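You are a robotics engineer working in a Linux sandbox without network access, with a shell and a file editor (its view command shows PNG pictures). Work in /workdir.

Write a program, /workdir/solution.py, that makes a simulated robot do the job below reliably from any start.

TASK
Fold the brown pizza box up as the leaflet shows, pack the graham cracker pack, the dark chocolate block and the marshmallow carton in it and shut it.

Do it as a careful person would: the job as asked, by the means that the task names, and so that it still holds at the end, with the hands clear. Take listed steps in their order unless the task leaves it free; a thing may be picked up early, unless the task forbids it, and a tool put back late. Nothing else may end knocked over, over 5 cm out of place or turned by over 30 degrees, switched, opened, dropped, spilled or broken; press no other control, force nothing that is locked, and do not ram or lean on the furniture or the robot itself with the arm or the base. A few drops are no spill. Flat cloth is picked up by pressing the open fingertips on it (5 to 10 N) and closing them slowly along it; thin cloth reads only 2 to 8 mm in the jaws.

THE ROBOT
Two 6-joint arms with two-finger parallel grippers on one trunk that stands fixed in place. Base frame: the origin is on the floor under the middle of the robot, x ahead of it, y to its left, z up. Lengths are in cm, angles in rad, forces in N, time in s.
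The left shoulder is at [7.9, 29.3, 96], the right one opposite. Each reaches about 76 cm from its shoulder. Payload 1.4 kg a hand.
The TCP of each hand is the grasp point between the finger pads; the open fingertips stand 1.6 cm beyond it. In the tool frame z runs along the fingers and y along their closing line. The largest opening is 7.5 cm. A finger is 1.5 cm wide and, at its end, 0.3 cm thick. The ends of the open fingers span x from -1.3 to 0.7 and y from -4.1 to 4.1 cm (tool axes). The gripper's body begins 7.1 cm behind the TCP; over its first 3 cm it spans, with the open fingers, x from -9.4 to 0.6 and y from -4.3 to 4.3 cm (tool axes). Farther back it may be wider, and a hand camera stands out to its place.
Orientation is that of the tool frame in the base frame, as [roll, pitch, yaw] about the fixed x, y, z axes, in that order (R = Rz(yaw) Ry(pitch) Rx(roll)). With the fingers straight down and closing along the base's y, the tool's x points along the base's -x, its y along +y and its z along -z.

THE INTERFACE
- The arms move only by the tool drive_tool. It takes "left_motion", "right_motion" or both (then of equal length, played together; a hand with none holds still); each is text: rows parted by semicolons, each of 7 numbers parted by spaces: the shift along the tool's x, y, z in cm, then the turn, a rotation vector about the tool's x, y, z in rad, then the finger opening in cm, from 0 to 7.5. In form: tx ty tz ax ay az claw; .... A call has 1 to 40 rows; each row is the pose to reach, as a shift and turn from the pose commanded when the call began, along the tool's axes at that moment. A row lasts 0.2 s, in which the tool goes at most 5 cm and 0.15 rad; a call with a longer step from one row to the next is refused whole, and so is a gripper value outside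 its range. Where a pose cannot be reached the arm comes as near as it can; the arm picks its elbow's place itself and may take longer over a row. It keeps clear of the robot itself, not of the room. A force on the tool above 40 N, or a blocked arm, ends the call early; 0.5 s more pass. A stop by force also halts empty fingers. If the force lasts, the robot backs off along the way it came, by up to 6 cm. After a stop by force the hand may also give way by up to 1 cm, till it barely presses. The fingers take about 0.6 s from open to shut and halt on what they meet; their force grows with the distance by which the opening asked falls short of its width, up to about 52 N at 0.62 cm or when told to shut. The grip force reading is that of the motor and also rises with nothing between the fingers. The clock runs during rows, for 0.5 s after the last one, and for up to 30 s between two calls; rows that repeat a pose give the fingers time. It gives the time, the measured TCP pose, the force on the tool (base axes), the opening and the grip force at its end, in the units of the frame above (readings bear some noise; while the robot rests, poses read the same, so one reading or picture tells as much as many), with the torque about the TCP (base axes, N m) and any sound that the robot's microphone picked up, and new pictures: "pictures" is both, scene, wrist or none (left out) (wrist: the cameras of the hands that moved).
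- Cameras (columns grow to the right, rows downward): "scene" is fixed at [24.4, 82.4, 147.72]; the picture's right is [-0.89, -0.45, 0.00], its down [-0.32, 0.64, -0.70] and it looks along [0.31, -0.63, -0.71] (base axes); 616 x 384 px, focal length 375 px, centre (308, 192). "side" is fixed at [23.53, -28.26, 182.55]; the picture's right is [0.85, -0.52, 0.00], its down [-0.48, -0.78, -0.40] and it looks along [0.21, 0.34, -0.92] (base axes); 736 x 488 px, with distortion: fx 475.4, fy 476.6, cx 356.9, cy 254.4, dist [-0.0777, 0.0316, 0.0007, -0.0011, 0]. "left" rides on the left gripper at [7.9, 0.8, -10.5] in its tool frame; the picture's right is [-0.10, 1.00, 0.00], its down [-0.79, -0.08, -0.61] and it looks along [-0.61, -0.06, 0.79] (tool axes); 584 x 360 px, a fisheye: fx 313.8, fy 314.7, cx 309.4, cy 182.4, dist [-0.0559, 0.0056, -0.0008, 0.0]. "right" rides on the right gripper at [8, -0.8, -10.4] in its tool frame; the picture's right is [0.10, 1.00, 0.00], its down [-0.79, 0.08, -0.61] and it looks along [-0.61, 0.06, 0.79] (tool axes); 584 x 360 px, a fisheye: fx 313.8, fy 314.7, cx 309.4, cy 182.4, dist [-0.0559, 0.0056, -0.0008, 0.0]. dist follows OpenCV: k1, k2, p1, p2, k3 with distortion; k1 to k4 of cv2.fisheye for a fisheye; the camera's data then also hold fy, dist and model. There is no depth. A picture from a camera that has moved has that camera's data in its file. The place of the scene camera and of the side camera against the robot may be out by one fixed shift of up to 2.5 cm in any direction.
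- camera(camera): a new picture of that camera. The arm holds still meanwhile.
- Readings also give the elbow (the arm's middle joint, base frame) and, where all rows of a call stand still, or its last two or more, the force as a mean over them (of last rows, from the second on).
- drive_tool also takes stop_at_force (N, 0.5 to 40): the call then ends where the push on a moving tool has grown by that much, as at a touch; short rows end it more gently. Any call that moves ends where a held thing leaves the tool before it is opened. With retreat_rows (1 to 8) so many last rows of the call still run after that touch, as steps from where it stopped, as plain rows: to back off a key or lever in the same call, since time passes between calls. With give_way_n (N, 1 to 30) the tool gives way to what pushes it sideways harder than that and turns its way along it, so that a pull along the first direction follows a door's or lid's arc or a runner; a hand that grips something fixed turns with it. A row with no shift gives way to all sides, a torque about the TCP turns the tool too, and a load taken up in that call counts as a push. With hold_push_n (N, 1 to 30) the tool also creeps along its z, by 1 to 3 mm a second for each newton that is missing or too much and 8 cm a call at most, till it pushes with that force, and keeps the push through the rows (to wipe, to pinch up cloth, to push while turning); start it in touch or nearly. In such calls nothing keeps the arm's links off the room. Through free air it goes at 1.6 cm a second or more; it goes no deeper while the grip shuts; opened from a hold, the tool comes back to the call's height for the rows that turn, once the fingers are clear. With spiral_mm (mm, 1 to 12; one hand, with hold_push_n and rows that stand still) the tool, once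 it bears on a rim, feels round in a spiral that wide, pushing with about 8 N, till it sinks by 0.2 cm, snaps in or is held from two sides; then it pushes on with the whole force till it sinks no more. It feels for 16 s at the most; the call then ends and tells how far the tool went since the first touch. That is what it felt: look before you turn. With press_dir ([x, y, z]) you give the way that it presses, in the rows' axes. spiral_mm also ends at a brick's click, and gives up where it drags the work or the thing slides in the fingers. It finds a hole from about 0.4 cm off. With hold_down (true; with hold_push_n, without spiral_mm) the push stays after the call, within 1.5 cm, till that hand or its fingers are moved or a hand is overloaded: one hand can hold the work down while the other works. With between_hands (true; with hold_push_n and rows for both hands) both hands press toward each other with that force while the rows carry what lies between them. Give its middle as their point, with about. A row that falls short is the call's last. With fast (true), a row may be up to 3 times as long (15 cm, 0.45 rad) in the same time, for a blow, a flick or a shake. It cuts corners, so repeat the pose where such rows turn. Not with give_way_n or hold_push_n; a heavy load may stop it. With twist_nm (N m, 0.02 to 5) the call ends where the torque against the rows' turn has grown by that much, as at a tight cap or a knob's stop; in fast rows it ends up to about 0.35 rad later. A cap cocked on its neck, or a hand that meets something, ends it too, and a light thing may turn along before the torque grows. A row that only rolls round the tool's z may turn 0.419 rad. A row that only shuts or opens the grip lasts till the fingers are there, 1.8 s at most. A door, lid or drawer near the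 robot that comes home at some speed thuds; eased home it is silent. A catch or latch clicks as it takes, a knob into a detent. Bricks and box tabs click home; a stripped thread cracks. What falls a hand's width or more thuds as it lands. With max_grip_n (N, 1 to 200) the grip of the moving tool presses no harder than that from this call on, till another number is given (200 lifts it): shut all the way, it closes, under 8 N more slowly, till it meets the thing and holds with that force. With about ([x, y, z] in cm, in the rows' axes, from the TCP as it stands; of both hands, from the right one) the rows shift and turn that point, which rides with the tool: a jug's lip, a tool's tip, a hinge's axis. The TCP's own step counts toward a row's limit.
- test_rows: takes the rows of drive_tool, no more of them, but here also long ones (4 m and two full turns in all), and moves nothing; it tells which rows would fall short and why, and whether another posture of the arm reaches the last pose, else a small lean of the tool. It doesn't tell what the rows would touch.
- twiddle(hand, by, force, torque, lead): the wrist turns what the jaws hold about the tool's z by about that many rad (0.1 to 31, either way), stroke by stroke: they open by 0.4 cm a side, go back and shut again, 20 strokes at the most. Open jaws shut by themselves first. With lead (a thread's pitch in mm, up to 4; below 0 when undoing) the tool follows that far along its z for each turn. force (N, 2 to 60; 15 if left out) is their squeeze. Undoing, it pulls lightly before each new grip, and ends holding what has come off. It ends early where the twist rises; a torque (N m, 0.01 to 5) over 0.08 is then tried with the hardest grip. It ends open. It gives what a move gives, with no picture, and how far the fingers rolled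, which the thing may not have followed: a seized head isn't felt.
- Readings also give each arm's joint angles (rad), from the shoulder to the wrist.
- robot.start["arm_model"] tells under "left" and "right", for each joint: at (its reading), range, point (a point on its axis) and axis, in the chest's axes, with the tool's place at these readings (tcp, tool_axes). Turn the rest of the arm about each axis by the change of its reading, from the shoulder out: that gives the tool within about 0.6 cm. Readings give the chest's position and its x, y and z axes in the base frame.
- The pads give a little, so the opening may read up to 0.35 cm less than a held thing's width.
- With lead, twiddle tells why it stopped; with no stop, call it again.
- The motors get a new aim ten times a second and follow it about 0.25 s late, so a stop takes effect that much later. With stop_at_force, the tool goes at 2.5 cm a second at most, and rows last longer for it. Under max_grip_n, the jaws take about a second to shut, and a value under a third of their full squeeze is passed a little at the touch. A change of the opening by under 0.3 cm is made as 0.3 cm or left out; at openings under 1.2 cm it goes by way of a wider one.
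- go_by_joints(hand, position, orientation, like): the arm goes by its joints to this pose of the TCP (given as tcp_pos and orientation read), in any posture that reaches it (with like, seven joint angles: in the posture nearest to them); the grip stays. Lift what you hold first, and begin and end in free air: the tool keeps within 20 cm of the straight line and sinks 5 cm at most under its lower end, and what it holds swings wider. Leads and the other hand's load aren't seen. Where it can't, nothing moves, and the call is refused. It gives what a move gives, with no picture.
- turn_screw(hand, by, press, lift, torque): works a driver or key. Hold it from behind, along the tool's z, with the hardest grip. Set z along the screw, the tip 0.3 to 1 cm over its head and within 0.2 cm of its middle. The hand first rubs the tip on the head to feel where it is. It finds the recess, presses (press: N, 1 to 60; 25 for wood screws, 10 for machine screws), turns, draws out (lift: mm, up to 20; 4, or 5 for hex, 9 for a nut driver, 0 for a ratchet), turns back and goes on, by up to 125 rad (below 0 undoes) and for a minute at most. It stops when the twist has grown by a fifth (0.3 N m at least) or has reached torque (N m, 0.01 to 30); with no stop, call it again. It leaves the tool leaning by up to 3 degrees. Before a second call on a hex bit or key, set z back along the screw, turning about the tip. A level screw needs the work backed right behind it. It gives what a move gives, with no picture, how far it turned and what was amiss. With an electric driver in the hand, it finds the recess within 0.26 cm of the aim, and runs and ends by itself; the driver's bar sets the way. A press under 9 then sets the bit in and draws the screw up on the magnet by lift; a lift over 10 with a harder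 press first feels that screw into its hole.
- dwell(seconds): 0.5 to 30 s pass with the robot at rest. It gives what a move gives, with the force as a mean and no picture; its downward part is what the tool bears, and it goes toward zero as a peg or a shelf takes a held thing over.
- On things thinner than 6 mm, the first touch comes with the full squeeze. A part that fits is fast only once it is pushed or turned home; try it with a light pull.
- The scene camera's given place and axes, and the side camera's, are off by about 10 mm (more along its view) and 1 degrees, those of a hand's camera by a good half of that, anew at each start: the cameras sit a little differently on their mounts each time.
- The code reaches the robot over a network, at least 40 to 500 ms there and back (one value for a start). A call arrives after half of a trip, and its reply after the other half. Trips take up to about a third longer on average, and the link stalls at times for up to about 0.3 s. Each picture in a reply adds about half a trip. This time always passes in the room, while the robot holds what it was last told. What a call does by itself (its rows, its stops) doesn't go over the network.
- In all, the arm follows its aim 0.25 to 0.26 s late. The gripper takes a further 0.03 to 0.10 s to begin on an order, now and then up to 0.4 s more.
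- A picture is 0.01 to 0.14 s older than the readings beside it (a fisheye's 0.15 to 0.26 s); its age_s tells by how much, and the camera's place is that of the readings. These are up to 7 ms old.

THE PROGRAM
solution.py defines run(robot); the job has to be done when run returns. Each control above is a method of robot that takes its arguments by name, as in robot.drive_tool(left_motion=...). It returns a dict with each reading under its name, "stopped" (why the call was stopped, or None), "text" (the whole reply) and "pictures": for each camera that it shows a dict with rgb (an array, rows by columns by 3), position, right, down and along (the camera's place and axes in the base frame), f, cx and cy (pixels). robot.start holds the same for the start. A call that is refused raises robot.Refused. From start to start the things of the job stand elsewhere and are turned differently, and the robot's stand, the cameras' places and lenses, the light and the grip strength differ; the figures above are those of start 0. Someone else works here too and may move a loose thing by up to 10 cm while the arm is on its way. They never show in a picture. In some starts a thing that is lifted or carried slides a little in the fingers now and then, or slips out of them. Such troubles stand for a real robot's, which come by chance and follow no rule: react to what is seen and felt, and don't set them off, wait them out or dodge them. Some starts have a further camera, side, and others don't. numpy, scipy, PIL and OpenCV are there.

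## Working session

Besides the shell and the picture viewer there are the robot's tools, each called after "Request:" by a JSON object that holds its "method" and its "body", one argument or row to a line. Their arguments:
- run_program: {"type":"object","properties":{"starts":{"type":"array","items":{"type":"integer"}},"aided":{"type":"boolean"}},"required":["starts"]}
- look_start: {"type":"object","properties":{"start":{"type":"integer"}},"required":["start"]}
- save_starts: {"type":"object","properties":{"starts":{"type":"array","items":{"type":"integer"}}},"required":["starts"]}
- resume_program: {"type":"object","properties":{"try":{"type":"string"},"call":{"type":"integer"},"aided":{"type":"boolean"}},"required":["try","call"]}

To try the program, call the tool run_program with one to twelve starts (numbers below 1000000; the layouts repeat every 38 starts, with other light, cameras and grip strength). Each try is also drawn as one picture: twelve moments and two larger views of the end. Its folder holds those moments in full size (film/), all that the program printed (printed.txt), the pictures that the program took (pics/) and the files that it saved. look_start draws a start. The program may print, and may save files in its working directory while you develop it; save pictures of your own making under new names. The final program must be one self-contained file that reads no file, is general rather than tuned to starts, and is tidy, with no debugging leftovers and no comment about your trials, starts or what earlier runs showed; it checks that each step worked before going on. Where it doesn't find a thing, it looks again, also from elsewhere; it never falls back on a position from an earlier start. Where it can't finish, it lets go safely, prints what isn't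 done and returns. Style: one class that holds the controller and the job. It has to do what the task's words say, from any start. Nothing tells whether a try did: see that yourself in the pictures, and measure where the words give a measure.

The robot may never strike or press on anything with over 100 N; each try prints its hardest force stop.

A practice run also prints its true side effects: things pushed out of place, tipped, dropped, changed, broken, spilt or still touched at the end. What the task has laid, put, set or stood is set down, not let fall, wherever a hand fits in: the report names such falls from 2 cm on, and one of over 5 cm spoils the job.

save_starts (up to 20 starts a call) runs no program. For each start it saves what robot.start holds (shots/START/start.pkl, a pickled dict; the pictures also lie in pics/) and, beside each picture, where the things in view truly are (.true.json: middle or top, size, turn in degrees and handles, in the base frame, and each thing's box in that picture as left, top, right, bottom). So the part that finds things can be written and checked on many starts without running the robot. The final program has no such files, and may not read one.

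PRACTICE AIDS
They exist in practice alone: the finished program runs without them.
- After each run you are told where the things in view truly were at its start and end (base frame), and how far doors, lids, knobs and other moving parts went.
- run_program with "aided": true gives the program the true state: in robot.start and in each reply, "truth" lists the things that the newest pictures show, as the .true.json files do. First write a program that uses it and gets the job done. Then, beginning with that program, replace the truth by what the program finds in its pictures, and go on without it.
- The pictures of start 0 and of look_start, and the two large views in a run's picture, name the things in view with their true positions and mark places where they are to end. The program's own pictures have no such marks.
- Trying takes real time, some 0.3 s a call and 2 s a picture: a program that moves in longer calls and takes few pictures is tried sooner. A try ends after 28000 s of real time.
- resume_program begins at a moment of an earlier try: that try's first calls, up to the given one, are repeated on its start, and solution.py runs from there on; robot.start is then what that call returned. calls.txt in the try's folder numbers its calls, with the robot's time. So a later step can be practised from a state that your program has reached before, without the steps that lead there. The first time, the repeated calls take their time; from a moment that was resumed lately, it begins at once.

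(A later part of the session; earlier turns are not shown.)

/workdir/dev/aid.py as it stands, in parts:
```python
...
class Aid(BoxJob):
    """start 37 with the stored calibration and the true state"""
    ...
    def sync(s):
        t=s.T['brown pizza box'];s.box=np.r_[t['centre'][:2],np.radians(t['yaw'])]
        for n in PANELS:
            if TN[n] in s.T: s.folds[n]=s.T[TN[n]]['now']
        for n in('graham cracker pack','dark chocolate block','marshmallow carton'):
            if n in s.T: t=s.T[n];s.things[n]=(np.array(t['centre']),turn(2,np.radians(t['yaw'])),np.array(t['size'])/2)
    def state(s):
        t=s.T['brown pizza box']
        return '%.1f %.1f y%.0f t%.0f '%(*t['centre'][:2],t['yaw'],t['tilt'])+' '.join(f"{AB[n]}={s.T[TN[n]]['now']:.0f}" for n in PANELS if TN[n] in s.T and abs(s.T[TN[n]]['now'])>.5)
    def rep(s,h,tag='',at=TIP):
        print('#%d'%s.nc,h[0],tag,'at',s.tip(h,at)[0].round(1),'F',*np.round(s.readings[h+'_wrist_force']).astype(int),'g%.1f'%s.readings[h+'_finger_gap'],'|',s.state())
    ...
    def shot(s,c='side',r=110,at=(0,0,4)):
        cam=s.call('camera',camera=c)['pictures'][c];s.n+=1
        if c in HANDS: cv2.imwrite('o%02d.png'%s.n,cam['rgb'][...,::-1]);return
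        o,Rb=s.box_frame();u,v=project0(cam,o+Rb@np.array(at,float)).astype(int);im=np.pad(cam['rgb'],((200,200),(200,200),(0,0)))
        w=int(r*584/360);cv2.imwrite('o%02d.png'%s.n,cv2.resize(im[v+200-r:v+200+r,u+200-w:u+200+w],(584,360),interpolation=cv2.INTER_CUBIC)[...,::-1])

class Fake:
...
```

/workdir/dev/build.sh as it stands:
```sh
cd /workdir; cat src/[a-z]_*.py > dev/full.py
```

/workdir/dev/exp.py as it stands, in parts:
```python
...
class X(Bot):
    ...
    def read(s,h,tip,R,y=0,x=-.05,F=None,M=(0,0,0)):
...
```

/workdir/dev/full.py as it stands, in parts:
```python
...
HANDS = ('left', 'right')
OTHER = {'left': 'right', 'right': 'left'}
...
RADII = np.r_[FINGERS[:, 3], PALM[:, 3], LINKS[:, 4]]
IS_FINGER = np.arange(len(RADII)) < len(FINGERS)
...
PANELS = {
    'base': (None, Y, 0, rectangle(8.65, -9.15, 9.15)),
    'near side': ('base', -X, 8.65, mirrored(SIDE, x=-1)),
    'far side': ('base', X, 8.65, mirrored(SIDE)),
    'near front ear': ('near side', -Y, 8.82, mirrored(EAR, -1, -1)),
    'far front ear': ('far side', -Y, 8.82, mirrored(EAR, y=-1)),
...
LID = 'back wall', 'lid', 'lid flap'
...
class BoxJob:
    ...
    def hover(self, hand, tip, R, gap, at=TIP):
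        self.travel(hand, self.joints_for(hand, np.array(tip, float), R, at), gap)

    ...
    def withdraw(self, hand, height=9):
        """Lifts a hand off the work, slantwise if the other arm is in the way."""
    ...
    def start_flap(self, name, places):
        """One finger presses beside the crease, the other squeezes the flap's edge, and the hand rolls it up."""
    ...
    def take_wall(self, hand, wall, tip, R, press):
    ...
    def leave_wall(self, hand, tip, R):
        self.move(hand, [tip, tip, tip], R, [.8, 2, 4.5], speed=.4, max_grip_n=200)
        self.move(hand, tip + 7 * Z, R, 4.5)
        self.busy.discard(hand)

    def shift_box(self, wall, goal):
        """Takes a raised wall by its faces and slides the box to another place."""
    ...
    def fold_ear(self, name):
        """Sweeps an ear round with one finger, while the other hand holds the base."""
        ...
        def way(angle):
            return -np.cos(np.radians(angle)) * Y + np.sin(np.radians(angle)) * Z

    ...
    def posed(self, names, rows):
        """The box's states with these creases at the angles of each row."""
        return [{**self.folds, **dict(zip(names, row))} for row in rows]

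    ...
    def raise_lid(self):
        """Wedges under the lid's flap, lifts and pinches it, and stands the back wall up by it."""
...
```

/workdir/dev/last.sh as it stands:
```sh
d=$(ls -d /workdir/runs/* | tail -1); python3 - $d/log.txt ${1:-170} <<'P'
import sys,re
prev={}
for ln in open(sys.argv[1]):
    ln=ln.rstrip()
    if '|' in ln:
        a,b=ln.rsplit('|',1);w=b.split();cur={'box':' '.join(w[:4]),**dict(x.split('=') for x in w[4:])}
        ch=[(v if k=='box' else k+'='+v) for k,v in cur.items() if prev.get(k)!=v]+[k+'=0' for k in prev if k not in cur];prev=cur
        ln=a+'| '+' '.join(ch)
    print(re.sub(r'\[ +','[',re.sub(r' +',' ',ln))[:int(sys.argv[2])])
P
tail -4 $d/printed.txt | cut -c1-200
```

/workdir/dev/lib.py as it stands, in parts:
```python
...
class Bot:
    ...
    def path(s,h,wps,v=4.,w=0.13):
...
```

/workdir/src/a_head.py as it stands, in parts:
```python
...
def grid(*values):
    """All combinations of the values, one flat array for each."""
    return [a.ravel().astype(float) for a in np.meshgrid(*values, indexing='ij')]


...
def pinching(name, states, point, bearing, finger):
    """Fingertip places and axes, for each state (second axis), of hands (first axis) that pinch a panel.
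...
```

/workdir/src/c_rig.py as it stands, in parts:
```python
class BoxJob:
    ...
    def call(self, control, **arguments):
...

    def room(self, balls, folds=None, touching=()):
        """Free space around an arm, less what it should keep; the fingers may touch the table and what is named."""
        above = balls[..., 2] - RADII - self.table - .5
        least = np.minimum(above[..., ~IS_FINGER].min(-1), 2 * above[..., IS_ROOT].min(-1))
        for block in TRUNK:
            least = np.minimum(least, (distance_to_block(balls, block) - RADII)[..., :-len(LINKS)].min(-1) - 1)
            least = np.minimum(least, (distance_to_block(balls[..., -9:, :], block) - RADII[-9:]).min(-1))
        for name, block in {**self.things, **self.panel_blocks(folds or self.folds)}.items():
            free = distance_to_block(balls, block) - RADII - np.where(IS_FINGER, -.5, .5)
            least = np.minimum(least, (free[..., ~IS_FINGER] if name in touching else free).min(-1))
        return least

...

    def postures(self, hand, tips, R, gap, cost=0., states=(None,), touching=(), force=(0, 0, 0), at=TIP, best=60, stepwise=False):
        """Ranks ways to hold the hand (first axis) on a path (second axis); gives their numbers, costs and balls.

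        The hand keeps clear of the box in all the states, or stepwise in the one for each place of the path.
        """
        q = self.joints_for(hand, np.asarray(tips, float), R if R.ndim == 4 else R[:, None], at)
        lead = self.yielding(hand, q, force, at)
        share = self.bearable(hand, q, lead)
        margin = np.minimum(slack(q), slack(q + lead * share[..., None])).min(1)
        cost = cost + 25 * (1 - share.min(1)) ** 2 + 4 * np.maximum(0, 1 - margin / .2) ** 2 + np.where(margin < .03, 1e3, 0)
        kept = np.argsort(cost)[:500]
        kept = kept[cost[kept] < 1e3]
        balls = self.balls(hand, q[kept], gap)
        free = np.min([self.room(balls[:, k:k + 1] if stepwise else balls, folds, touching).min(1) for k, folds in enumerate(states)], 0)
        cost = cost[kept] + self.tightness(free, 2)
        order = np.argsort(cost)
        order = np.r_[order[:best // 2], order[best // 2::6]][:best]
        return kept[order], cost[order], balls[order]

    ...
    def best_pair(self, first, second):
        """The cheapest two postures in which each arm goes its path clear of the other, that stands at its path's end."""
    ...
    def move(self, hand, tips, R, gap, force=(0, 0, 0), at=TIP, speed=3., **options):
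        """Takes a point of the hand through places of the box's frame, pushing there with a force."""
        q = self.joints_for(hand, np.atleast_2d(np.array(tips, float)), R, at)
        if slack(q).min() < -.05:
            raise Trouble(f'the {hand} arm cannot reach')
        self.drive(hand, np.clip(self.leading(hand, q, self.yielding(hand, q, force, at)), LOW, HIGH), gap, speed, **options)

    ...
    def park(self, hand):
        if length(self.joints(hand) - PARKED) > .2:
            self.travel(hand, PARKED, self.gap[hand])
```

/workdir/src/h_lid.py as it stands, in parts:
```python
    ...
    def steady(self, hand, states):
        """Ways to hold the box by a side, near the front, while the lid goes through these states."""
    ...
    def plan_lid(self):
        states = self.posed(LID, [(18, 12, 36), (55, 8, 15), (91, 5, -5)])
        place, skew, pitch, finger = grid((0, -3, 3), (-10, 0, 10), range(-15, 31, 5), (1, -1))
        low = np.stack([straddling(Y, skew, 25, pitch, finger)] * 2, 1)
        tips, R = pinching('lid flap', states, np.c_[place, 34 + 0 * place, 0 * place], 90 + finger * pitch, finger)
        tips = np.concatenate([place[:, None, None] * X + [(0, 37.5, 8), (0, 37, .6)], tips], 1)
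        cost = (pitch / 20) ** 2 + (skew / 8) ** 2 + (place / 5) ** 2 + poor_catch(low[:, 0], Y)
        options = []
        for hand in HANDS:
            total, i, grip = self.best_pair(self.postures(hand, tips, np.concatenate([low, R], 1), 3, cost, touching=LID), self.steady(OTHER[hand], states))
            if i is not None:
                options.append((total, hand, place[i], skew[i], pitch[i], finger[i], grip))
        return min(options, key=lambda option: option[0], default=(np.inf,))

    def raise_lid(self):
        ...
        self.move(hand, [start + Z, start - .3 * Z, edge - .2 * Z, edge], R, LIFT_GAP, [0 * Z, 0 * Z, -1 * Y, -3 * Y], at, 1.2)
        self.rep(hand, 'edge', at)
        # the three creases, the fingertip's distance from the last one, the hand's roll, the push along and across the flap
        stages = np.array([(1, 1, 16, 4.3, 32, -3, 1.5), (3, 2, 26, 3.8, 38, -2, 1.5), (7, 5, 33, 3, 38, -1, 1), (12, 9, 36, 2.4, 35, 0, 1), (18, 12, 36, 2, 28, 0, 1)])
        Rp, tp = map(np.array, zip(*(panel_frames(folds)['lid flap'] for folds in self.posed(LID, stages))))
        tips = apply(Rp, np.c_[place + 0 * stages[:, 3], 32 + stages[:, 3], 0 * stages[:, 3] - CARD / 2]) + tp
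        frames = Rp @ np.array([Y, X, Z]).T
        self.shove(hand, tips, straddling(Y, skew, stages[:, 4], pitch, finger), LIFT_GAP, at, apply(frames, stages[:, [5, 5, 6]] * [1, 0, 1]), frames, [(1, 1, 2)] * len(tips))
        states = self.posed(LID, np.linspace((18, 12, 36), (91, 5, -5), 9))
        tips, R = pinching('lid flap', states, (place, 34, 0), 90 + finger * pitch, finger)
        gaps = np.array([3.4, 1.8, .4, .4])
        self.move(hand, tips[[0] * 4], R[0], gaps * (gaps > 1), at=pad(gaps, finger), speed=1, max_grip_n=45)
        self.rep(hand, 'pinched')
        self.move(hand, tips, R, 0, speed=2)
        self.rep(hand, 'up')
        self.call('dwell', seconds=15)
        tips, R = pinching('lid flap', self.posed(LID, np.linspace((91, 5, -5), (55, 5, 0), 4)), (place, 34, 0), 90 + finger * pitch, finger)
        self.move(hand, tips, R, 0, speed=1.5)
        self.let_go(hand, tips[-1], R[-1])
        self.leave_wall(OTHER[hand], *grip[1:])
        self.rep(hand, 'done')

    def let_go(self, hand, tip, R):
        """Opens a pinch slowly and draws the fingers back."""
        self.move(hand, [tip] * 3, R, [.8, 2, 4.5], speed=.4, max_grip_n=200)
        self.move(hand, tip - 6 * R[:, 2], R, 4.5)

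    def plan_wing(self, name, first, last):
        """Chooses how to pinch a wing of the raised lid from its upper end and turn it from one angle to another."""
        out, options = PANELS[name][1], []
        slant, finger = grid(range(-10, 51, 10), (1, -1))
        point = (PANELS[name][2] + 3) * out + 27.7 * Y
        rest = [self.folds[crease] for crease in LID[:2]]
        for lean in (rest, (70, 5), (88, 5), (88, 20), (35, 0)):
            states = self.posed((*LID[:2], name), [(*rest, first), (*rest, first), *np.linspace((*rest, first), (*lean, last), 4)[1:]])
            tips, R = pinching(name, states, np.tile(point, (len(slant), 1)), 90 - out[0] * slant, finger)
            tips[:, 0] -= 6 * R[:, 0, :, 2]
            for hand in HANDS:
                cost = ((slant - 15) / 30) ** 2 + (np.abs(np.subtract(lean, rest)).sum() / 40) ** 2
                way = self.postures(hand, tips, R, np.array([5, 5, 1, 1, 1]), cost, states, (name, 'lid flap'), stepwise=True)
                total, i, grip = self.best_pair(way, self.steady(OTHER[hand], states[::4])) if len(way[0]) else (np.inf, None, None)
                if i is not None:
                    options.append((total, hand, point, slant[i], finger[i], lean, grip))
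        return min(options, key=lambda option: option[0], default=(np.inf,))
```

```bash
cd /workdir; cat > dev/t29.py <<'E'
import sys;sys.path.insert(0,'/workdir/dev')
from aid import *
import os,time;os.chdir('/tmp')
so=sys.stdout;b=Aid(Fake(),197,'054_start37');sys.stdout=so;b.sync()
b.folds.update({'near back ear':88,'far back ear':88})
for n in list(b.things):
    if n!='leaflet': del b.things[n]
pb=b.panel_blocks;b.panel_blocks=lambda f:{k:v for k,v in pb(f).items() if k!='lid flap'}
def plan(name,first,last,leans0=(20,35,55,75),leans1=(15,25,35,55,75,95,110)):
    out=PANELS[name][1];slant,finger=grid(range(-20,61,10),(1,-1));point=(PANELS[name][2]+3.5)*out+28*Y;best=(np.inf,)
    f=lambda a:(min(a*.8,88),a-min(a*.8,88))
    for l0 in leans0:
      for l1 in leans1:
        states=b.posed((*LID[:2],name),[(*f(l0),0),*np.linspace((*f(l0),first),(*f(l1),last),5)])
        tips,R=pinching(name,states,np.tile(point,(len(slant),1)),90-out[0]*slant,finger);R[:,0]=R[:,1];tips[:,0]-=6*R[:,0,:,2]
        for hand in HANDS:
            i,c,_=b.postures(hand,tips,R,np.array([5,1,1,.4,.4,.4]),((slant-15)/40)**2+((l1-l0)/60)**2,states,(name,'lid'),stepwise=True,best=2)
            if len(i): best=min(best,(round(c[0],1),hand[0],int(slant[i[0]]),int(finger[i[0]]),l0,l1))
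    return best
for box in ((38,10,0),(38,0,0),(46,10,0),(46,0,0),(38,10,-.4),(42,10,.4),(42,10,-.4),(46,10,.5),(46,10,-.5),(38,20,0)):
    b.box=np.array(box,float);t=time.time()
    print(box,*[(n[0],a,*plan(n,a,152)) for n in('near wing','far wing') for a in (20,60)])
E
python3 dev/t29.py | sed "s/np.float64//g; s/'//g"
```

```text
(38, 10, 0) (n, 20, (1.5), l, 0, 1, 75, 35) (n, 60, (0.8), l, 10, -1, 75, 75) (f, 20, inf) (f, 60, inf)
(38, 0, 0) (n, 20, (0.1), l, 10, 1, 35, 25) (n, 60, (0.0), l, 10, 1, 20, 25) (f, 20, inf) (f, 60, inf)
(46, 10, 0) (n, 20, inf) (n, 60, (2.5), l, 0, -1, 75, 75) (f, 20, inf) (f, 60, inf)
(46, 0, 0) (n, 20, (0.8), l, 0, 1, 55, 25) (n, 60, (0.2), l, 0, -1, 75, 75) (f, 20, inf) (f, 60, inf)
(38, 10, -0.4) (n, 20, inf) (n, 60, inf) (f, 20, inf) (f, 60, inf)
(42, 10, 0.4) (n, 20, (0.3), l, 10, -1, 75, 75) (n, 60, (0.1), l, 0, -1, 75, 75) (f, 20, (1.9), l, 0, 1, 55, 95) (f, 60, (0.3), l, 0, -1, 35, 25)
(42, 10, -0.4) (n, 20, inf) (n, 60, inf) (f, 20, inf) (f, 60, inf)
(46, 10, 0.5) (n, 20, (0.1), l, 0, -1, 75, 75) (n, 60, (0.1), l, 0, -1, 55, 55) (f, 20, (1.7), l, 0, 1, 55, 75) (f, 60, (1.3), l, 10, -1, 20, 25)
(46, 10, -0.5) (n, 20, inf) (n, 60, inf) (f, 20, inf) (f, 60, inf)
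(38, 20, 0) (n, 20, inf) (n, 60, inf) (f, 20, inf) (f, 60, inf)
```

```bash
cd /workdir; python3 - <<'E'
s=open('src/h_lid.py').read()
a=s.index("    def plan_wing(")
s=s[:a]+'''    def plan_twist(self, name, point, bearings, firsts, last, leans):
        """Chooses how to pinch a flap of the raised lid and bend it over, while the lid takes one of these leans."""
        bearing, finger = grid(bearings, (1, -1))
        rest, names, ways, options = [self.folds[crease] for crease in LID[:2]], (*LID[:2], name), {hand: [] for hand in HANDS}, []
        for first in self.folds[name] + np.array(firsts):
            for lean in leans:
                states = self.posed(names, [(*rest, self.folds[name])] * 2 + list(np.linspace((*rest, first), (*lean, last), 5)))
                tips, R = pinching(name, states, np.tile(point, (len(bearing), 1)), bearing, finger)
                R[:, :2] = R[:, 2:3]
                tips[:, 0] -= 6 * R[:, 0, :, 2]
                cost = ((bearing - bearings[0]) / 40) ** 2 + ((sum(lean) - sum(rest)) / 60) ** 2 + ((first - self.folds[name]) / 35) ** 2
                for hand in HANDS:
                    found = self.postures(hand, tips, R, np.array([6, 6, 1, 1, 1, 1, 1]), cost, states, LID + (name,), best=2, stepwise=True, yielding=LID[2:])
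                    ways[hand] += [(cost, (bearing[i], finger[i], states[2:]), balls) for i, cost, balls in zip(*found)]
        for hand in HANDS:
            if ways[hand]:
                costs, choices, balls = zip(*sorted(ways[hand], key=lambda way: way[0])[:8])
                total, choice, grip = self.best_pair((choices, np.array(costs), np.array(balls)), self.steady(OTHER[hand], choices[0][2][::4]))
                options.append((total, hand, choice, grip))
        return min(options, key=lambda option: option[0], default=(np.inf,))

    def twisting(self, name):
        """Where a flap of the lid is pinched, from which bearings, how far it may be turned beforehand and is turned, and the lid's leans."""
        out = PANELS[name][1]
        if name == 'lid flap':
            return (0, 34, 0), 90 + np.array([0, 10, -10, 20, -20, 30, -30, 40, -40]), (0,), 118, [(5, 5), (15, 5), (25, 5), (35, 0), (45, -10)]
        return ((PANELS[name][2] + 3.5) * out + 28 * Y, 90 - out[0] * np.array([10, -10, 0, 20, 30, 40]), (0, 15, 30), 156,
                [(20, 5), (35, 5), (50, 5), (65, 10), (80, 15)])

    def twist(self, name, seconds):
        """Pinches a wing or the flap of the raised lid, bends it over, and holds it there for the crease to set."""
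        point, *rest = self.twisting(name)
        cost, hand, (bearing, finger, states), grip = self.plan_twist(name, point, *rest)
        print(name, 'twist %.1f' % cost, hand, bearing, finger, [np.round([s[n] for n in (*LID[:2], name)]) for s in states[::4]], grip[:2])
        names = (*LID[:2], name)
        first, last = (np.array([state[crease] for crease in names]) for state in states[::4])
        tips, R = pinching(name, [self.folds] + self.posed(names, np.linspace(first, last, 12)), point, bearing, finger)
        self.take_wall(OTHER[hand], *grip, 10)
        self.hover(hand, tips[0] - 6 * R[1, :, 2], R[1], 6.5)
        self.move(hand, tips[0], R[1], 6.5)
        self.rep(hand, 'around')
        self.move(hand, tips[[0, 0, 1, 1]], R[1], 0, max_grip_n=200)
        self.rep(hand, 'pinched')
        self.move(hand, tips[1:], R[1:], 0, speed=1.5)
        self.rep(hand, 'over')
        self.call('dwell', seconds=seconds)
        self.rep(hand, 'held')
        tips, R = pinching(name, self.posed(names, np.linspace(last, (*first[:2], .6 * last[2]), 6)), point, bearing, finger)
        self.move(hand, tips, R, 0, speed=1.2)
        self.let_go(hand, tips[-1], R[-1], 3)
        self.leave_wall(OTHER[hand], *grip[1:])
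        self.rep(hand, 'done')
'''
s=s.replace("def let_go(self, hand, tip, R):","def let_go(self, hand, tip, R, gap=4.5):").replace("[.8, 2, 4.5], speed=.4, max_grip_n=200)\n        self.move(hand, tip - 6 * R[:, 2], R, 4.5)","[.8, 2, gap], speed=.4, max_grip_n=200)\n        self.move(hand, tip - 6 * R[:, 2], R, gap)")
open('src/h_lid.py','w').write(s)
s=open('src/c_rig.py').read()
s=s.replace("best=60, stepwise=False):","best=60, stepwise=False, yielding=()):").replace("balls, folds, touching).min(1) for k","balls, folds, touching, yielding).min(1) for k").replace("def room(self, balls, folds=None, touching=()):","def room(self, balls, folds=None, touching=(), yielding=()):").replace("- RADII - np.where(IS_FINGER, -.5, .5)","- RADII - np.where(IS_FINGER, -.5, .5) + 3.5 * (name in yielding)")
s=s.replace("""        balls = self.balls(hand, q[kept], gap)
""","""        if not len(kept):
            return kept, cost[kept], np.zeros((0, q.shape[1], len(RADII), 3))
        balls = self.balls(hand, q[kept], gap)
""")
open('src/c_rig.py','w').write(s)
E
bash dev/build.sh
cat > dev/t28.py <<'E'
import sys;sys.path.insert(0,'/workdir/dev')
from aid import *
import os,time;os.chdir('/tmp')
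so=sys.stdout;b=Aid(Fake(),197,'054_start37');sys.stdout=so;b.sync()
b.folds.update({'near back ear':88,'far back ear':88})
for n in list(b.things):
    if n!='leaflet': del b.things[n]
b.folds.update(dict(zip(LID,(53,5,0))))
for x in (38,44,50):
  for y in (0,10,20):
    out=[];t=time.time()
    for yaw in (0,.3,.55,.8):
      b.box=np.array([x,y,yaw],float)
      out.append(' '.join('%4.1f'%min(99,b.plan_twist(n,*b.twisting(n))[0]) for n in('near wing','far wing','lid flap')))
    print(x,y,' | '.join(out),'%.0fs'%(time.time()-t))
E
python3 dev/t28.py
```

```text
38 0  0.4 99.0  0.8 |  4.3  1.2  0.5 | 33.1  0.1  0.9 | 38.0  0.1 27.3 3s
38 10  2.6 99.0  0.9 |  5.7  6.2  0.7 | 35.6  1.0  1.8 | 37.8  0.1 26.9 3s
38 20 99.0 99.0  1.4 |  2.4 99.0  1.2 | 37.7  4.8  1.6 | 40.0  1.5  4.2 2s
44 0  1.5 99.0  0.8 |  1.3  2.7  0.5 |  0.4  0.1  0.6 |  3.1  0.1  0.6 3s
44 10 99.0 99.0  1.0 |  0.4 99.0  0.5 |  0.8  1.5  0.5 |  3.1  0.1  0.6 2s
44 20 99.0 99.0  1.3 |  2.3 99.0  0.8 | 27.5 99.0  0.6 | 99.0 99.0 99.0 1s
50 0 99.0 99.0  0.7 |  1.9 99.0  0.7 |  0.2  0.1  0.7 |  0.1  0.1  0.8 2s
50 10 99.0 99.0  1.0 |  2.5 99.0  0.7 |  0.8  2.0  0.5 |  0.1  0.1  0.6 2s
50 20 99.0 99.0  1.8 | 99.0 99.0  1.2 | 99.0 99.0 99.0 | 99.0 99.0 99.0 1s
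```

```bash
cd /workdir; cat > solution.py <<'E'
import sys
sys.path.insert(0,'/workdir/dev')
from aid import *
def run(robot):
    b=Aid(robot,205,'063_start37');b.call('dwell',seconds=.5);b.sync()
    tip,R=b.tip('right');b.move('right',tip+9*Z,R,3,max_grip_n=200);b.withdraw('left')
    for n in('near back ear','far back ear'):
        b.sync();b.fold_ear(n)
    b.sync();b.start_flap('lid flap',(0,-3,3));b.talk=1
    b.sync();b.raise_lid();b.talk=0
    b.sync();b.shift_box('near side',np.array([45,6,.55]))
    for n in('near wing','far wing','lid flap'):
        b.call('camera',camera='side');b.call('dwell',seconds=.5);b.sync();b.twist(n,20 if 'wing' in n else 5)
    b.park('left');b.park('right');b.shot()
E

```

```text
(no output)
```

Request:
{"method": "resume_program", "body": {
  "try": "063_start37",
  "call": 205,
  "aided": true
}}

```text
start 37: the program crashed; ended at 729 s after 64 calls; force stops 0; side effects: none; picture: runs/064_start37/film.png
truly, at the start (base frame, cm): brown pizza box middle [46.6, 2.2, 74.1], turned 2.0 degrees; graham cracker pack middle [22.1, -27.0, 75.1], turned -92.0 degrees; brown pizza box inside top [46.6, 2.4, 74.3], turned 2.0 degrees; dark chocolate block middle [40.6, -22.0, 74.8], turned -162.0 degrees; marshmallow carton middle [40.9, -37.2, 75.3], turned -142.0 degrees; brown pizza box left side middle [35.2, 1.8, 74.1], turned to -0.0 degrees (shut 90.0, open 0.0); brown pizza box left front ear middle [35.6, -9.9, 74.1], turned to -0.0 degrees (shut 90.0, open 0.0); brown pizza box left back ear middle [34.9, 13.6, 74.1], turned to 0.0 degrees (shut 90.0, open 0.0); brown pizza box front wall middle [47.0, -9.7, 74.1], turned to -0.0 degrees (shut 90.0, open 0.0); brown pizza box wall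 top middle [47.1, -12.8, 74.1], turned to -0.0 degrees (shut 90.0, open 0.0); brown pizza box inner wall middle [47.2, -15.9, 74.1], turned to -0.0 degrees (shut 90.0, open 0.0); brown pizza box back wall middle [46.3, 14.1, 74.1], turned to -0.0 degrees (shut 90.0, open 0.0); brown pizza box left lid wing middle [35.6, 25.5, 74.1], turned to 0.0 degrees (shut 90.0, open 0.0); brown pizza box right side middle [58.1, 2.5, 74.1], turned to -0.0 degrees (shut 90.0, open 0.0); brown pizza box right front ear middle [58.4, -9.2, 74.1], turned to -0.0 degrees (shut 90.0, open 0.0); brown pizza box lid middle [46.0, 25.5, 74.1], turned to 0.0 degrees (shut 90.0, open 0.0)
truly, at the end (base frame, cm): brown pizza box middle [45.0, 5.7, 74.1], turned 30.0 degrees; graham cracker pack middle [22.1, -27.0, 75.1], turned -92.0 degrees; brown pizza box inside top [44.9, 5.8, 74.3], turned 30.0 degrees; dark chocolate block middle [40.6, -22.1, 74.8], turned -164.0 degrees; marshmallow carton middle [40.9, -37.2, 75.3], turned -142.0 degrees; brown pizza box left side middle [37.5, 1.3, 76.9], turned to 89.1 degrees (shut 90.0, open 0.0); brown pizza box left back ear middle [35.5, 10.5, 76.9], turned to 87.1 degrees (shut 90.0, open 0.0); brown pizza box wall top middle [49.5, -2.0, 79.7], turned to 80.7 degrees (shut 90.0, open 0.0); brown pizza box inner wall middle [49.3, -1.6, 77.0], turned to 98.4 degrees (shut 90.0, open 0.0); brown pizza box front wall middle [49.7, -2.2, 76.9], turned to 89.6 degrees (shut 90.0, open 0.0); brown pizza box back wall middle [39.2, 15.6, 75.6], turned to 30.7 degrees (shut 90.0, open 0.0); brown pizza box right back ear middle [45.4, 16.4, 76.9], turned to 86.3 degrees (shut 90.0, open 0.0); brown pizza box right side middle [52.5, 10.1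, 76.9], turned to 89.1 degrees (shut 90.0, open 0.0); brown pizza box left lid wing middle [25.3, 18.8, 82.1], turned to 0.5 degrees (shut 90.0, open 0.0); brown pizza box lid middle [34.4, 23.8, 81.9], turned to 4.1 degrees (shut 90.0, open 0.0); brown pizza box right lid wing middle [43.2, 29.3, 82.1], turned to 0.2 degrees (shut 90.0, open 0.0)
truly, parts that move: brown pizza box left side turns from 90 (shut) to 0 (open) degrees: -0 at the start, -0 to 90.3 on the way, 89.1 at the end; brown pizza box left front ear turns from 90 (shut) to 0 (open) degrees: -0 at the start, -0 to 89.9 on the way, 89.6 at the end; brown pizza box left back ear turns from 90 (shut) to 0 (open) degrees: 0 at the start, -15.2 to 165.6 on the way, 87.1 at the end; brown pizza box front wall turns from 90 (shut) to 0 (open) degrees: -0 at the start, -0 to 90.4 on the way, 89.6 at the end; brown pizza box wall top turns from 90 (shut) to 0 (open) degrees: -0 at the start, -0 to 97.4 on the way, 80.7 at the end; brown pizza box inner wall turns from 90 (shut) to 0 (open) degrees: -0 at the start, -0 to 112.9 on the way, 98.4 at the end; brown pizza box back wall turns from 90 (shut) to 0 (open) degrees: -0 at the start, -0.2 to 82.6 on the way, 30.7 at the end; brown pizza box left lid wing turns from 90 (shut) to 0 (open) degrees: 0 at the start, 0 to 0.5 on the way, 0.5 at the end
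Traceback (most recent call last):
  File "solution.py", line 13, in run
    b.call('camera',camera='side');b.call('dwell',seconds=.5);b.sync();b.twist(n,20 if 'wing' in n else 5)
                                                                       ~~~~~~~^^^^^^^^^^^^^^^^^^^^^^^^^^^^
  File "/workdir/dev/full.py", line 1039, in twist
    cost, hand, (bearing, finger, states), grip = self.plan_twist(name, point, *rest)
    ^^^^^^^^^^^^^^^^^^^^^^^^^^^^^^^^^^^^^^^^^^^
ValueError: not enough values to unpack (expected 4, got 1)
```

```bash
cd /workdir; bash dev/last.sh
```

```text
start | 38.7 9.8 y-2 t0 ns=90 fs=90 nfe=90 ffe=90 nbe=-15 fbe=-3 fw=90 wt=80 iw=99
near back ear cost 2.8 left -1.0 [0. 0. 40.] [-8.75 -3.5 3. ] [-0.03 -0.64 0.77] [0.02 -0.77 -0.64]
#212 r gripped at [-8.8 -3.4 3.1] F 0 -1 -1 g0.2 | 38.7 9.8 y-2 t1 ns=89
#216 l [-6.8 5.2 1.9] at [-7.2 5.4 1.7] F 4 2 -1 g4.0 | 38.6 9.8 y-2 t1 nbe=166
#220 l done at [-2.7 10.5 9.7] F -1 0 0 g4.0 | 38.2 9.3 y-2 t0 nbe=87
far back ear cost 2.8 left 1.0 [0. 0. 40.] [8.75 -3.5 3. ] [0.03 -0.64 0.77] [-0.02 -0.77 -0.64]
#224 r gripped at [8.8 -3.7 2.9] F 7 4 -2 g0.2 | 38.4 9.4 y-3 t1 fs=89
#228 l [6.8 5.2 1.9] at [7.2 5.4 2.1] F -5 0 1 g4.0 | 38.3 9.3 y-3 t1 fbe=165
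#232 l done at [2.6 10.7 9.7] F 0 0 0 g4.0 | 38.1 9.1 y-3 t0 fbe=86 wt=81 iw=98
lid flap start 0.0 left [0. 30.8 0.3] 0.0 0.0 1.0
#235 l land 2.2 at [0.1 30.7 0.3] F -6 -2 2 g6.8 | 
#237 l shut 3.0 at [-0.1 30.4 0.4] F -2 0 34 g6.0 | 38.1 9.2 y-3 t0
#238 l top -28.0 at [0.3 30.6 0.6] F -1 5 25 g5.6 | lf=39
#241 l left at [-0.3 33.7 8.2] F -4 1 -2 g6.8 | lf=16
lid cost 1.0 left 0.0 0.0 15.0 1.0 ('far side', array([8.75, -3. , 3. ]))
#245 r gripped at [8.8 -2.9 2.9] F -5 -3 1 g0.2 | 38.4 9.3 y-3 t0
#248 l edge at [-0.3 36. 0.1] F 1 3 -1 g5.0 | lf=17
#249 l [0. 36.1 2. ] [0. -3.3 0.5] at [-0.2 35.1 2.3] F -5 -2 2 g5.0 | 38.4 9.2 y-3 t0 l=4 lf=22
#250 l [0. 35.3 3.8] [-0. -1.4 0.3] at [-0.3 34.7 3.9] F -3 -2 0 g5.0 | 
#251 l [0. 33.8 6.4] [0.2 -0.1 0.1] at [-0.1 34.2 6. ] F 0 0 -1 g5.0 | l=7 lf=21
#252 l [0. 32.2 9.4] [0.2 -0.2 1.3] at [0.2 32.9 9.5] F 0 3 0 g5.0 | 38.4 9.3 y-4 t0 l=12 lf=23
#253 l [0. 30.4 12.3] [0.4 -1.5 0.2] at [0.2 31.1 12.3] F 6 8 0 g5.0 | l=18 lf=30
#254 l pinched at [0.2 29.7 12.5] F -2 -2 0 g0.2 | l=19 lf=32
#255 l up at [0.1 8.1 24.3] F 2 0 -1 g0.2 | 38.3 9.1 y-3 t1 fbe=89 bw=82 l=13 lf=-3
#261 l done at [-1.7 24.8 26.5] F -2 -1 -1 g4.5 | 37.9 9.2 y-4 t0 fbe=86 bw=31 l=4 lf=6
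shift 0.0 left 0.0 -90.0 0.0
#265 l gripped at [-8.7 -0.1 2.9] F -2 2 0 g1.6 | 
#266 l moved at [0.1 -7.9 3.3] F -8 7 -1 g0.3 | 45.0 5.6 y30 t1
#267 l left at [-9.1 0.3 9.7] F 0 0 -2 g4.5 | 45.0 5.7 y30 t0
  File "/workdir/dev/full.py", line 1039, in twist
    cost, hand, (bearing, finger, states), grip = self.plan_twist(name, point, *rest)
    ^^^^^^^^^^^^^^^^^^^^^^^^^^^^^^^^^^^^^^^^^^^
ValueError: not enough values to unpack (expected 4, got 1)
```

```bash
cd /workdir; cat > dev/t28.py <<'E'
import sys;sys.path.insert(0,'/workdir/dev')
from aid import *
import os,time;os.chdir('/tmp')
so=sys.stdout;b=Aid(Fake(),197,'054_start37');sys.stdout=so;b.sync()
b.folds.update({'near back ear':88,'far back ear':88})
for n in list(b.things):
    if n!='leaflet': del b.things[n]
for rest in ((31,4,6),(42,17,3),(45,25,3)):
 b.folds.update(dict(zip(LID,rest)));print(rest)
 for x in (40,45,50):
  for y in (-3,5,13):
    out=[];t=time.time()
    for yaw in (.25,.45,.65):
      b.box=np.array([x,y,yaw],float)
      out.append(' '.join('%4.1f'%min(99,b.plan_twist(n,*b.twisting(n))[0]) for n in('near wing','far wing','lid flap')))
    print(x,y,' | '.join(out))
E
python3 dev/t28.py
```

```text
(31, 4, 6)
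40 -3 99.0  1.7  0.1 | 60.8  0.2  0.2 | 60.0  0.2  0.5
40 5 27.5 99.0  0.2 | 71.3  1.0  0.1 | 58.8  0.2  2.1
40 13 31.2 99.0  0.6 | 58.2 99.0  0.6 | 63.6  0.9 26.2
45 -3 44.9  3.1  0.2 | 58.9  0.5  0.2 | 59.1  0.1  0.2
45 5  2.5 99.0  0.2 | 99.0  1.7  0.1 | 60.8  0.2  0.2
45 13  3.1 99.0  0.4 | 30.2 99.0  0.1 | 99.0  1.1  0.1
50 -3 26.1 99.0  0.2 | 30.0  0.5  0.2 | 41.7  0.1  0.4
50 5 99.0 99.0  0.2 | 99.0  2.4  0.2 | 41.7  0.3  0.2
50 13  3.9 99.0  0.5 | 99.0 99.0  0.1 | 99.0  2.1  1.0
(42, 17, 3)
40 -3  0.9  1.4  0.5 | 26.3  0.1  0.7 | 35.1  0.1  0.7
40 5  1.5  4.4  0.5 | 27.6  0.6  0.5 | 35.1  0.1  1.0
40 13  5.4 99.0  0.8 | 31.1  3.0  0.5 | 36.2  0.6  1.3
45 -3  1.3 99.0  0.7 |  0.3  0.1  0.7 |  0.8  0.1  0.7
45 5  2.1 99.0  0.5 |  0.8  1.3  0.5 |  1.0  0.1  0.7
45 13  0.5 99.0  0.7 |  1.8 99.0  0.5 |  1.2  0.7  0.5
50 -3  1.9 99.0  0.7 |  0.3  0.3  0.7 |  0.1  0.1  0.9
50 5 99.0 99.0  0.5 |  0.8  2.4  0.7 |  0.1  0.1  0.7
50 13  0.9 99.0  0.7 | 25.7 99.0  0.5 |  1.6  1.7  1.3
(45, 25, 3)
40 -3  0.3 99.0  0.8 |  0.3  0.1  1.3 |  3.3  0.1  1.8
40 5  1.3 99.0  0.8 |  0.6  0.6  0.8 |  3.3  0.1  1.2
40 13  5.1 99.0  1.0 |  2.1  4.0  0.8 |  4.0  0.6  2.3
45 -3  0.8 99.0  0.9 |  0.1  0.3  1.1 |  0.1  0.1  1.0
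45 5  2.1 99.0  1.0 |  0.3  2.4  0.8 |  0.1  0.1  1.0
45 13  0.8 99.0  1.0 |  1.8 99.0  0.8 |  0.3  0.7  0.8
50 -3  0.8 99.0  0.9 |  0.3  0.4  1.1 |  0.1  0.1  1.1
50 5  2.7 99.0  0.9 |  0.8 99.0  0.9 |  0.1  0.1  1.1
50 13  1.2 99.0  0.9 |  2.0 99.0  0.8 |  1.1 99.0  1.6
```

```bash
cd /workdir; sed -i 's/(91, 5, -5), 9))/(100, 33, -15), 10))/; s/np.linspace((91, 5, -5), (55, 5, 0), 4)/np.linspace((95, 33, -10), (45, 17, 0), 5)/; s/(55, 8, 15), (91, 5, -5)\]/(55, 22, 12), (100, 33, -15)]/' src/h_lid.py; bash dev/build.sh; cat > solution.py <<'E'
import sys
sys.path.insert(0,'/workdir/dev')
from aid import *
def run(robot):
    b=Aid(robot,241,'064_start37');b.look();b.raise_lid()
    b.look();b.shift_box('near side',np.array([46,6,.62]))
    for n in('near wing','far wing','lid flap'):
        b.look();b.twist(n,20 if 'wing' in n else 5)
    b.park('left');b.park('right');b.shot()
E
cat >> dev/aid.py <<'E'
def look(s): s.call('camera',camera='side');s.call('dwell',seconds=.5);s.sync();print('look |',s.state())
Aid.look=look
E
```

```text
(no output)
```

Request:
{"method": "resume_program", "body": {
  "try": "064_start37",
  "call": 241,
  "aided": true
}}

```text
start 37: the program crashed; ended at 682 s after 16 calls; force stops 0; side effects: snack box flap is still touched; snack box left side is still touched; picture: runs/065_start37/film.png
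truly, at the start (base frame, cm): brown pizza box middle [46.6, 2.2, 74.1], turned 2.0 degrees; graham cracker pack middle [22.1, -27.0, 75.1], turned -92.0 degrees; brown pizza box inside top [46.6, 2.4, 74.3], turned 2.0 degrees; dark chocolate block middle [40.6, -22.0, 74.8], turned -162.0 degrees; marshmallow carton middle [40.9, -37.2, 75.3], turned -142.0 degrees; brown pizza box left side middle [35.2, 1.8, 74.1], turned to -0.0 degrees (shut 90.0, open 0.0); brown pizza box left front ear middle [35.6, -9.9, 74.1], turned to -0.0 degrees (shut 90.0, open 0.0); brown pizza box left back ear middle [34.9, 13.6, 74.1], turned to 0.0 degrees (shut 90.0, open 0.0); brown pizza box front wall middle [47.0, -9.7, 74.1], turned to -0.0 degrees (shut 90.0, open 0.0); brown pizza box wall top middle [47.1, -12.8, 74.1], turned to -0.0 degrees (shut 90.0, open 0.0); brown pizza box inner wall middle [47.2, -15.9, 74.1], turned to -0.0 degrees (shut 90.0, open 0.0); brown pizza box back wall middle [46.3, 14.1, 74.1], turned to -0.0 degrees (shut 90.0, open 0.0); brown pizza box left lid wing middle [35.6, 25.5, 74.1], turned to 0.0 degrees (shut 90.0, open 0.0); brown pizza box right side middle [58.1, 2.5, 74.1], turned to -0.0 degrees (shut 90.0, open 0.0); brown pizza box right front ear middle [58.4, -9.2, 74.1], turned to -0.0 degrees (shut 90.0, open 0.0); brown pizza box lid middle [46.0, 25.5, 74.1], turned to 0.0 degrees (shut 90.0, open 0.0)
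truly, at the end (base frame, cm): brown pizza box middle [38.3, 8.5, 74.6], turned -6.0 degrees; graham cracker pack middle [22.1, -27.0, 75.1], turned -92.0 degrees; brown pizza box inside top [38.3, 8.7, 74.7], turned -6.0 degrees; dark chocolate block middle [40.6, -22.1, 74.8], turned -164.0 degrees; marshmallow carton middle [40.9, -37.2, 75.3], turned -142.0 degrees; brown pizza box lid flap middle [39.5, 23.8, 98.3], turned to 45.2 degrees (shut 90.0, open 0.0); brown pizza box left side middle [29.6, 9.4, 77.1], turned to 89.2 degrees (shut 90.0, open 0.0); brown pizza box left back ear middle [33.5, 18.0, 77.5], turned to 87.4 degrees (shut 90.0, open 0.0); brown pizza box left front ear middle [31.6, 0.3, 77.0], turned to 89.6 degrees (shut 90.0, open 0.0); brown pizza box lid middle [39.6, 22.6, 88.0], turned to 13.3 degrees (shut 90.0, open 0.0); brown pizza box inner wall middle [37.3, 0.0, 77.3], turned to 98.4 degrees (shut 90.0, open 0.0); brown pizza box wall top middle [37.2, -0.4, 79.9], turned to 80.7 degrees (shut 90.0, open 0.0); brown pizza box front wall middle [37.2, -0.7, 77.1], turned to 89.6 degrees (shut 90.0, open 0.0); brown pizza box back wall middle [39.4, 19.0, 77.2], turned to 59.7 degrees (shut 90.0, open 0.0); brown pizza box left lid wing middle [29.3, 23.8, 88.1], turned to 0.6 degrees (shut 90.0, open 0.0); brown pizza box right lid wing middle [49.9, 21.5, 88.5], turned to 0.2 degrees (shut 90.0, open 0.0)
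truly, parts that move: brown pizza box left side turns from 90 (shut) to 0 (open) degrees: -0 at the start, -0 to 90.2 on the way, 89.2 at the end; brown pizza box left front ear turns from 90 (shut) to 0 (open) degrees: -0 at the start, -0 to 89.7 on the way, 89.6 at the end; brown pizza box left back ear turns from 90 (shut) to 0 (open) degrees: 0 at the start, -15.2 to 165.6 on the way, 87.4 at the end; brown pizza box front wall turns from 90 (shut) to 0 (open) degrees: -0 at the start, -0 to 89.6 on the way, 89.6 at the end; brown pizza box wall top turns from 90 (shut) to 0 (open) degrees: -0 at the start, -0 to 80.7 on the way, 80.7 at the end; brown pizza box inner wall turns from 90 (shut) to 0 (open) degrees: -0 at the start, -0 to 98.9 on the way, 98.4 at the end; brown pizza box back wall turns from 90 (shut) to 0 (open) degrees: -0 at the start, -0.2 to 59.7 on the way, 59.7 at the end; brown pizza box left lid wing turns from 90 (shut) to 0 (open) degrees: 0 at the start, 0 to 0.6 on the way, 0.6 at the end
Traceback (most recent call last):
  File "solution.py", line 5, in run
    b=Aid(robot,241,'064_start37');b.look();b.raise_lid()
                                            ~~~~~~~~~~~^^
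  File "/workdir/dev/full.py", line 993, in raise_lid
    self.move(hand, tips, R, 0, speed=2)
    ~~~~~~~~~^^^^^^^^^^^^^^^^^^^^^^^^^^^
  File "/workdir/dev/full.py", line 504, in move
    self.drive(hand, np.clip(self.leading(hand, q, self.yielding(hand, q, force, at)), LOW, HIGH), gap, speed, **options)
    ~~~~~~~~~~^^^^^^^^^^^^^^^^^^^^^^^^^^^^^^^^^^^^^^^^^^^^^^^^^^^^^^^^^^^^^^^^^^^^^^^^^^^^^^^^^^^^^^^^^^^^^^^^^^^^^^^^^^^
  File "/workdir/dev/aid.py", line 43, in drive
    try: BoxJob.drive(s,h,q,*a,**k);s.save()
         ~~~~~~~~~~~~^^^^^^^^^^^^^^
  File "/workdir/dev/full.py", line 495, in drive
    raise Trouble(f'the {hand} arm stopped: {reply["stopped"] or "out of reach"}')
full.Trouble: the left arm stopped: out of reach
```

```bash
cd /workdir; bash dev/last.sh
```

```text
start | 38.1 9.2 y-3 t0 ns=89 fs=89 nfe=90 ffe=90 nbe=87 fbe=86 fw=90 wt=81 iw=98 lf=16
look | 
lid cost 66.9 left 0.0 0.0 30.0 1.0 ('near side', array([-8.75, 0. , 3. ]))
#247 r gripped at [-8.9 0.2 3. ] F 4 9 1 g0.2 | 38.0 9.1 y-3 t1
#250 l edge at [-0.1 35.9 0.5] F 2 5 -1 g5.0 | 38.0 9.0 y-3 t1 nW=1 lf=19
#256 l pinched at [0.3 30.2 12.7] F 0 -1 0 g0.2 | 37.9 9.0 y-4 t0 bw=13 l=18 lf=36
 >> left hand out of reach, approached as far as the arm can: row 21 (row 21: the arm would meet the other arm; short by 1.2 cm and 0.035 rad)
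 >> the right forearm leant on something, up to 26 N
#257 l STOP at [0.4 14. 24.4] F 7 23 -7 g0.3 | 38.3 8.5 y-6 t2 bw=60 l=13 lf=45
q left [0.4 0.45 -0.49 0.27 0.06 0.44]
         ~~~~~~~~~~~~^^^^^^^^^^^^^^
  File "/workdir/dev/full.py", line 495, in drive
    raise Trouble(f'the {hand} arm stopped: {reply["stopped"] or "out of reach"}')
full.Trouble: the left arm stopped: out of reach
```

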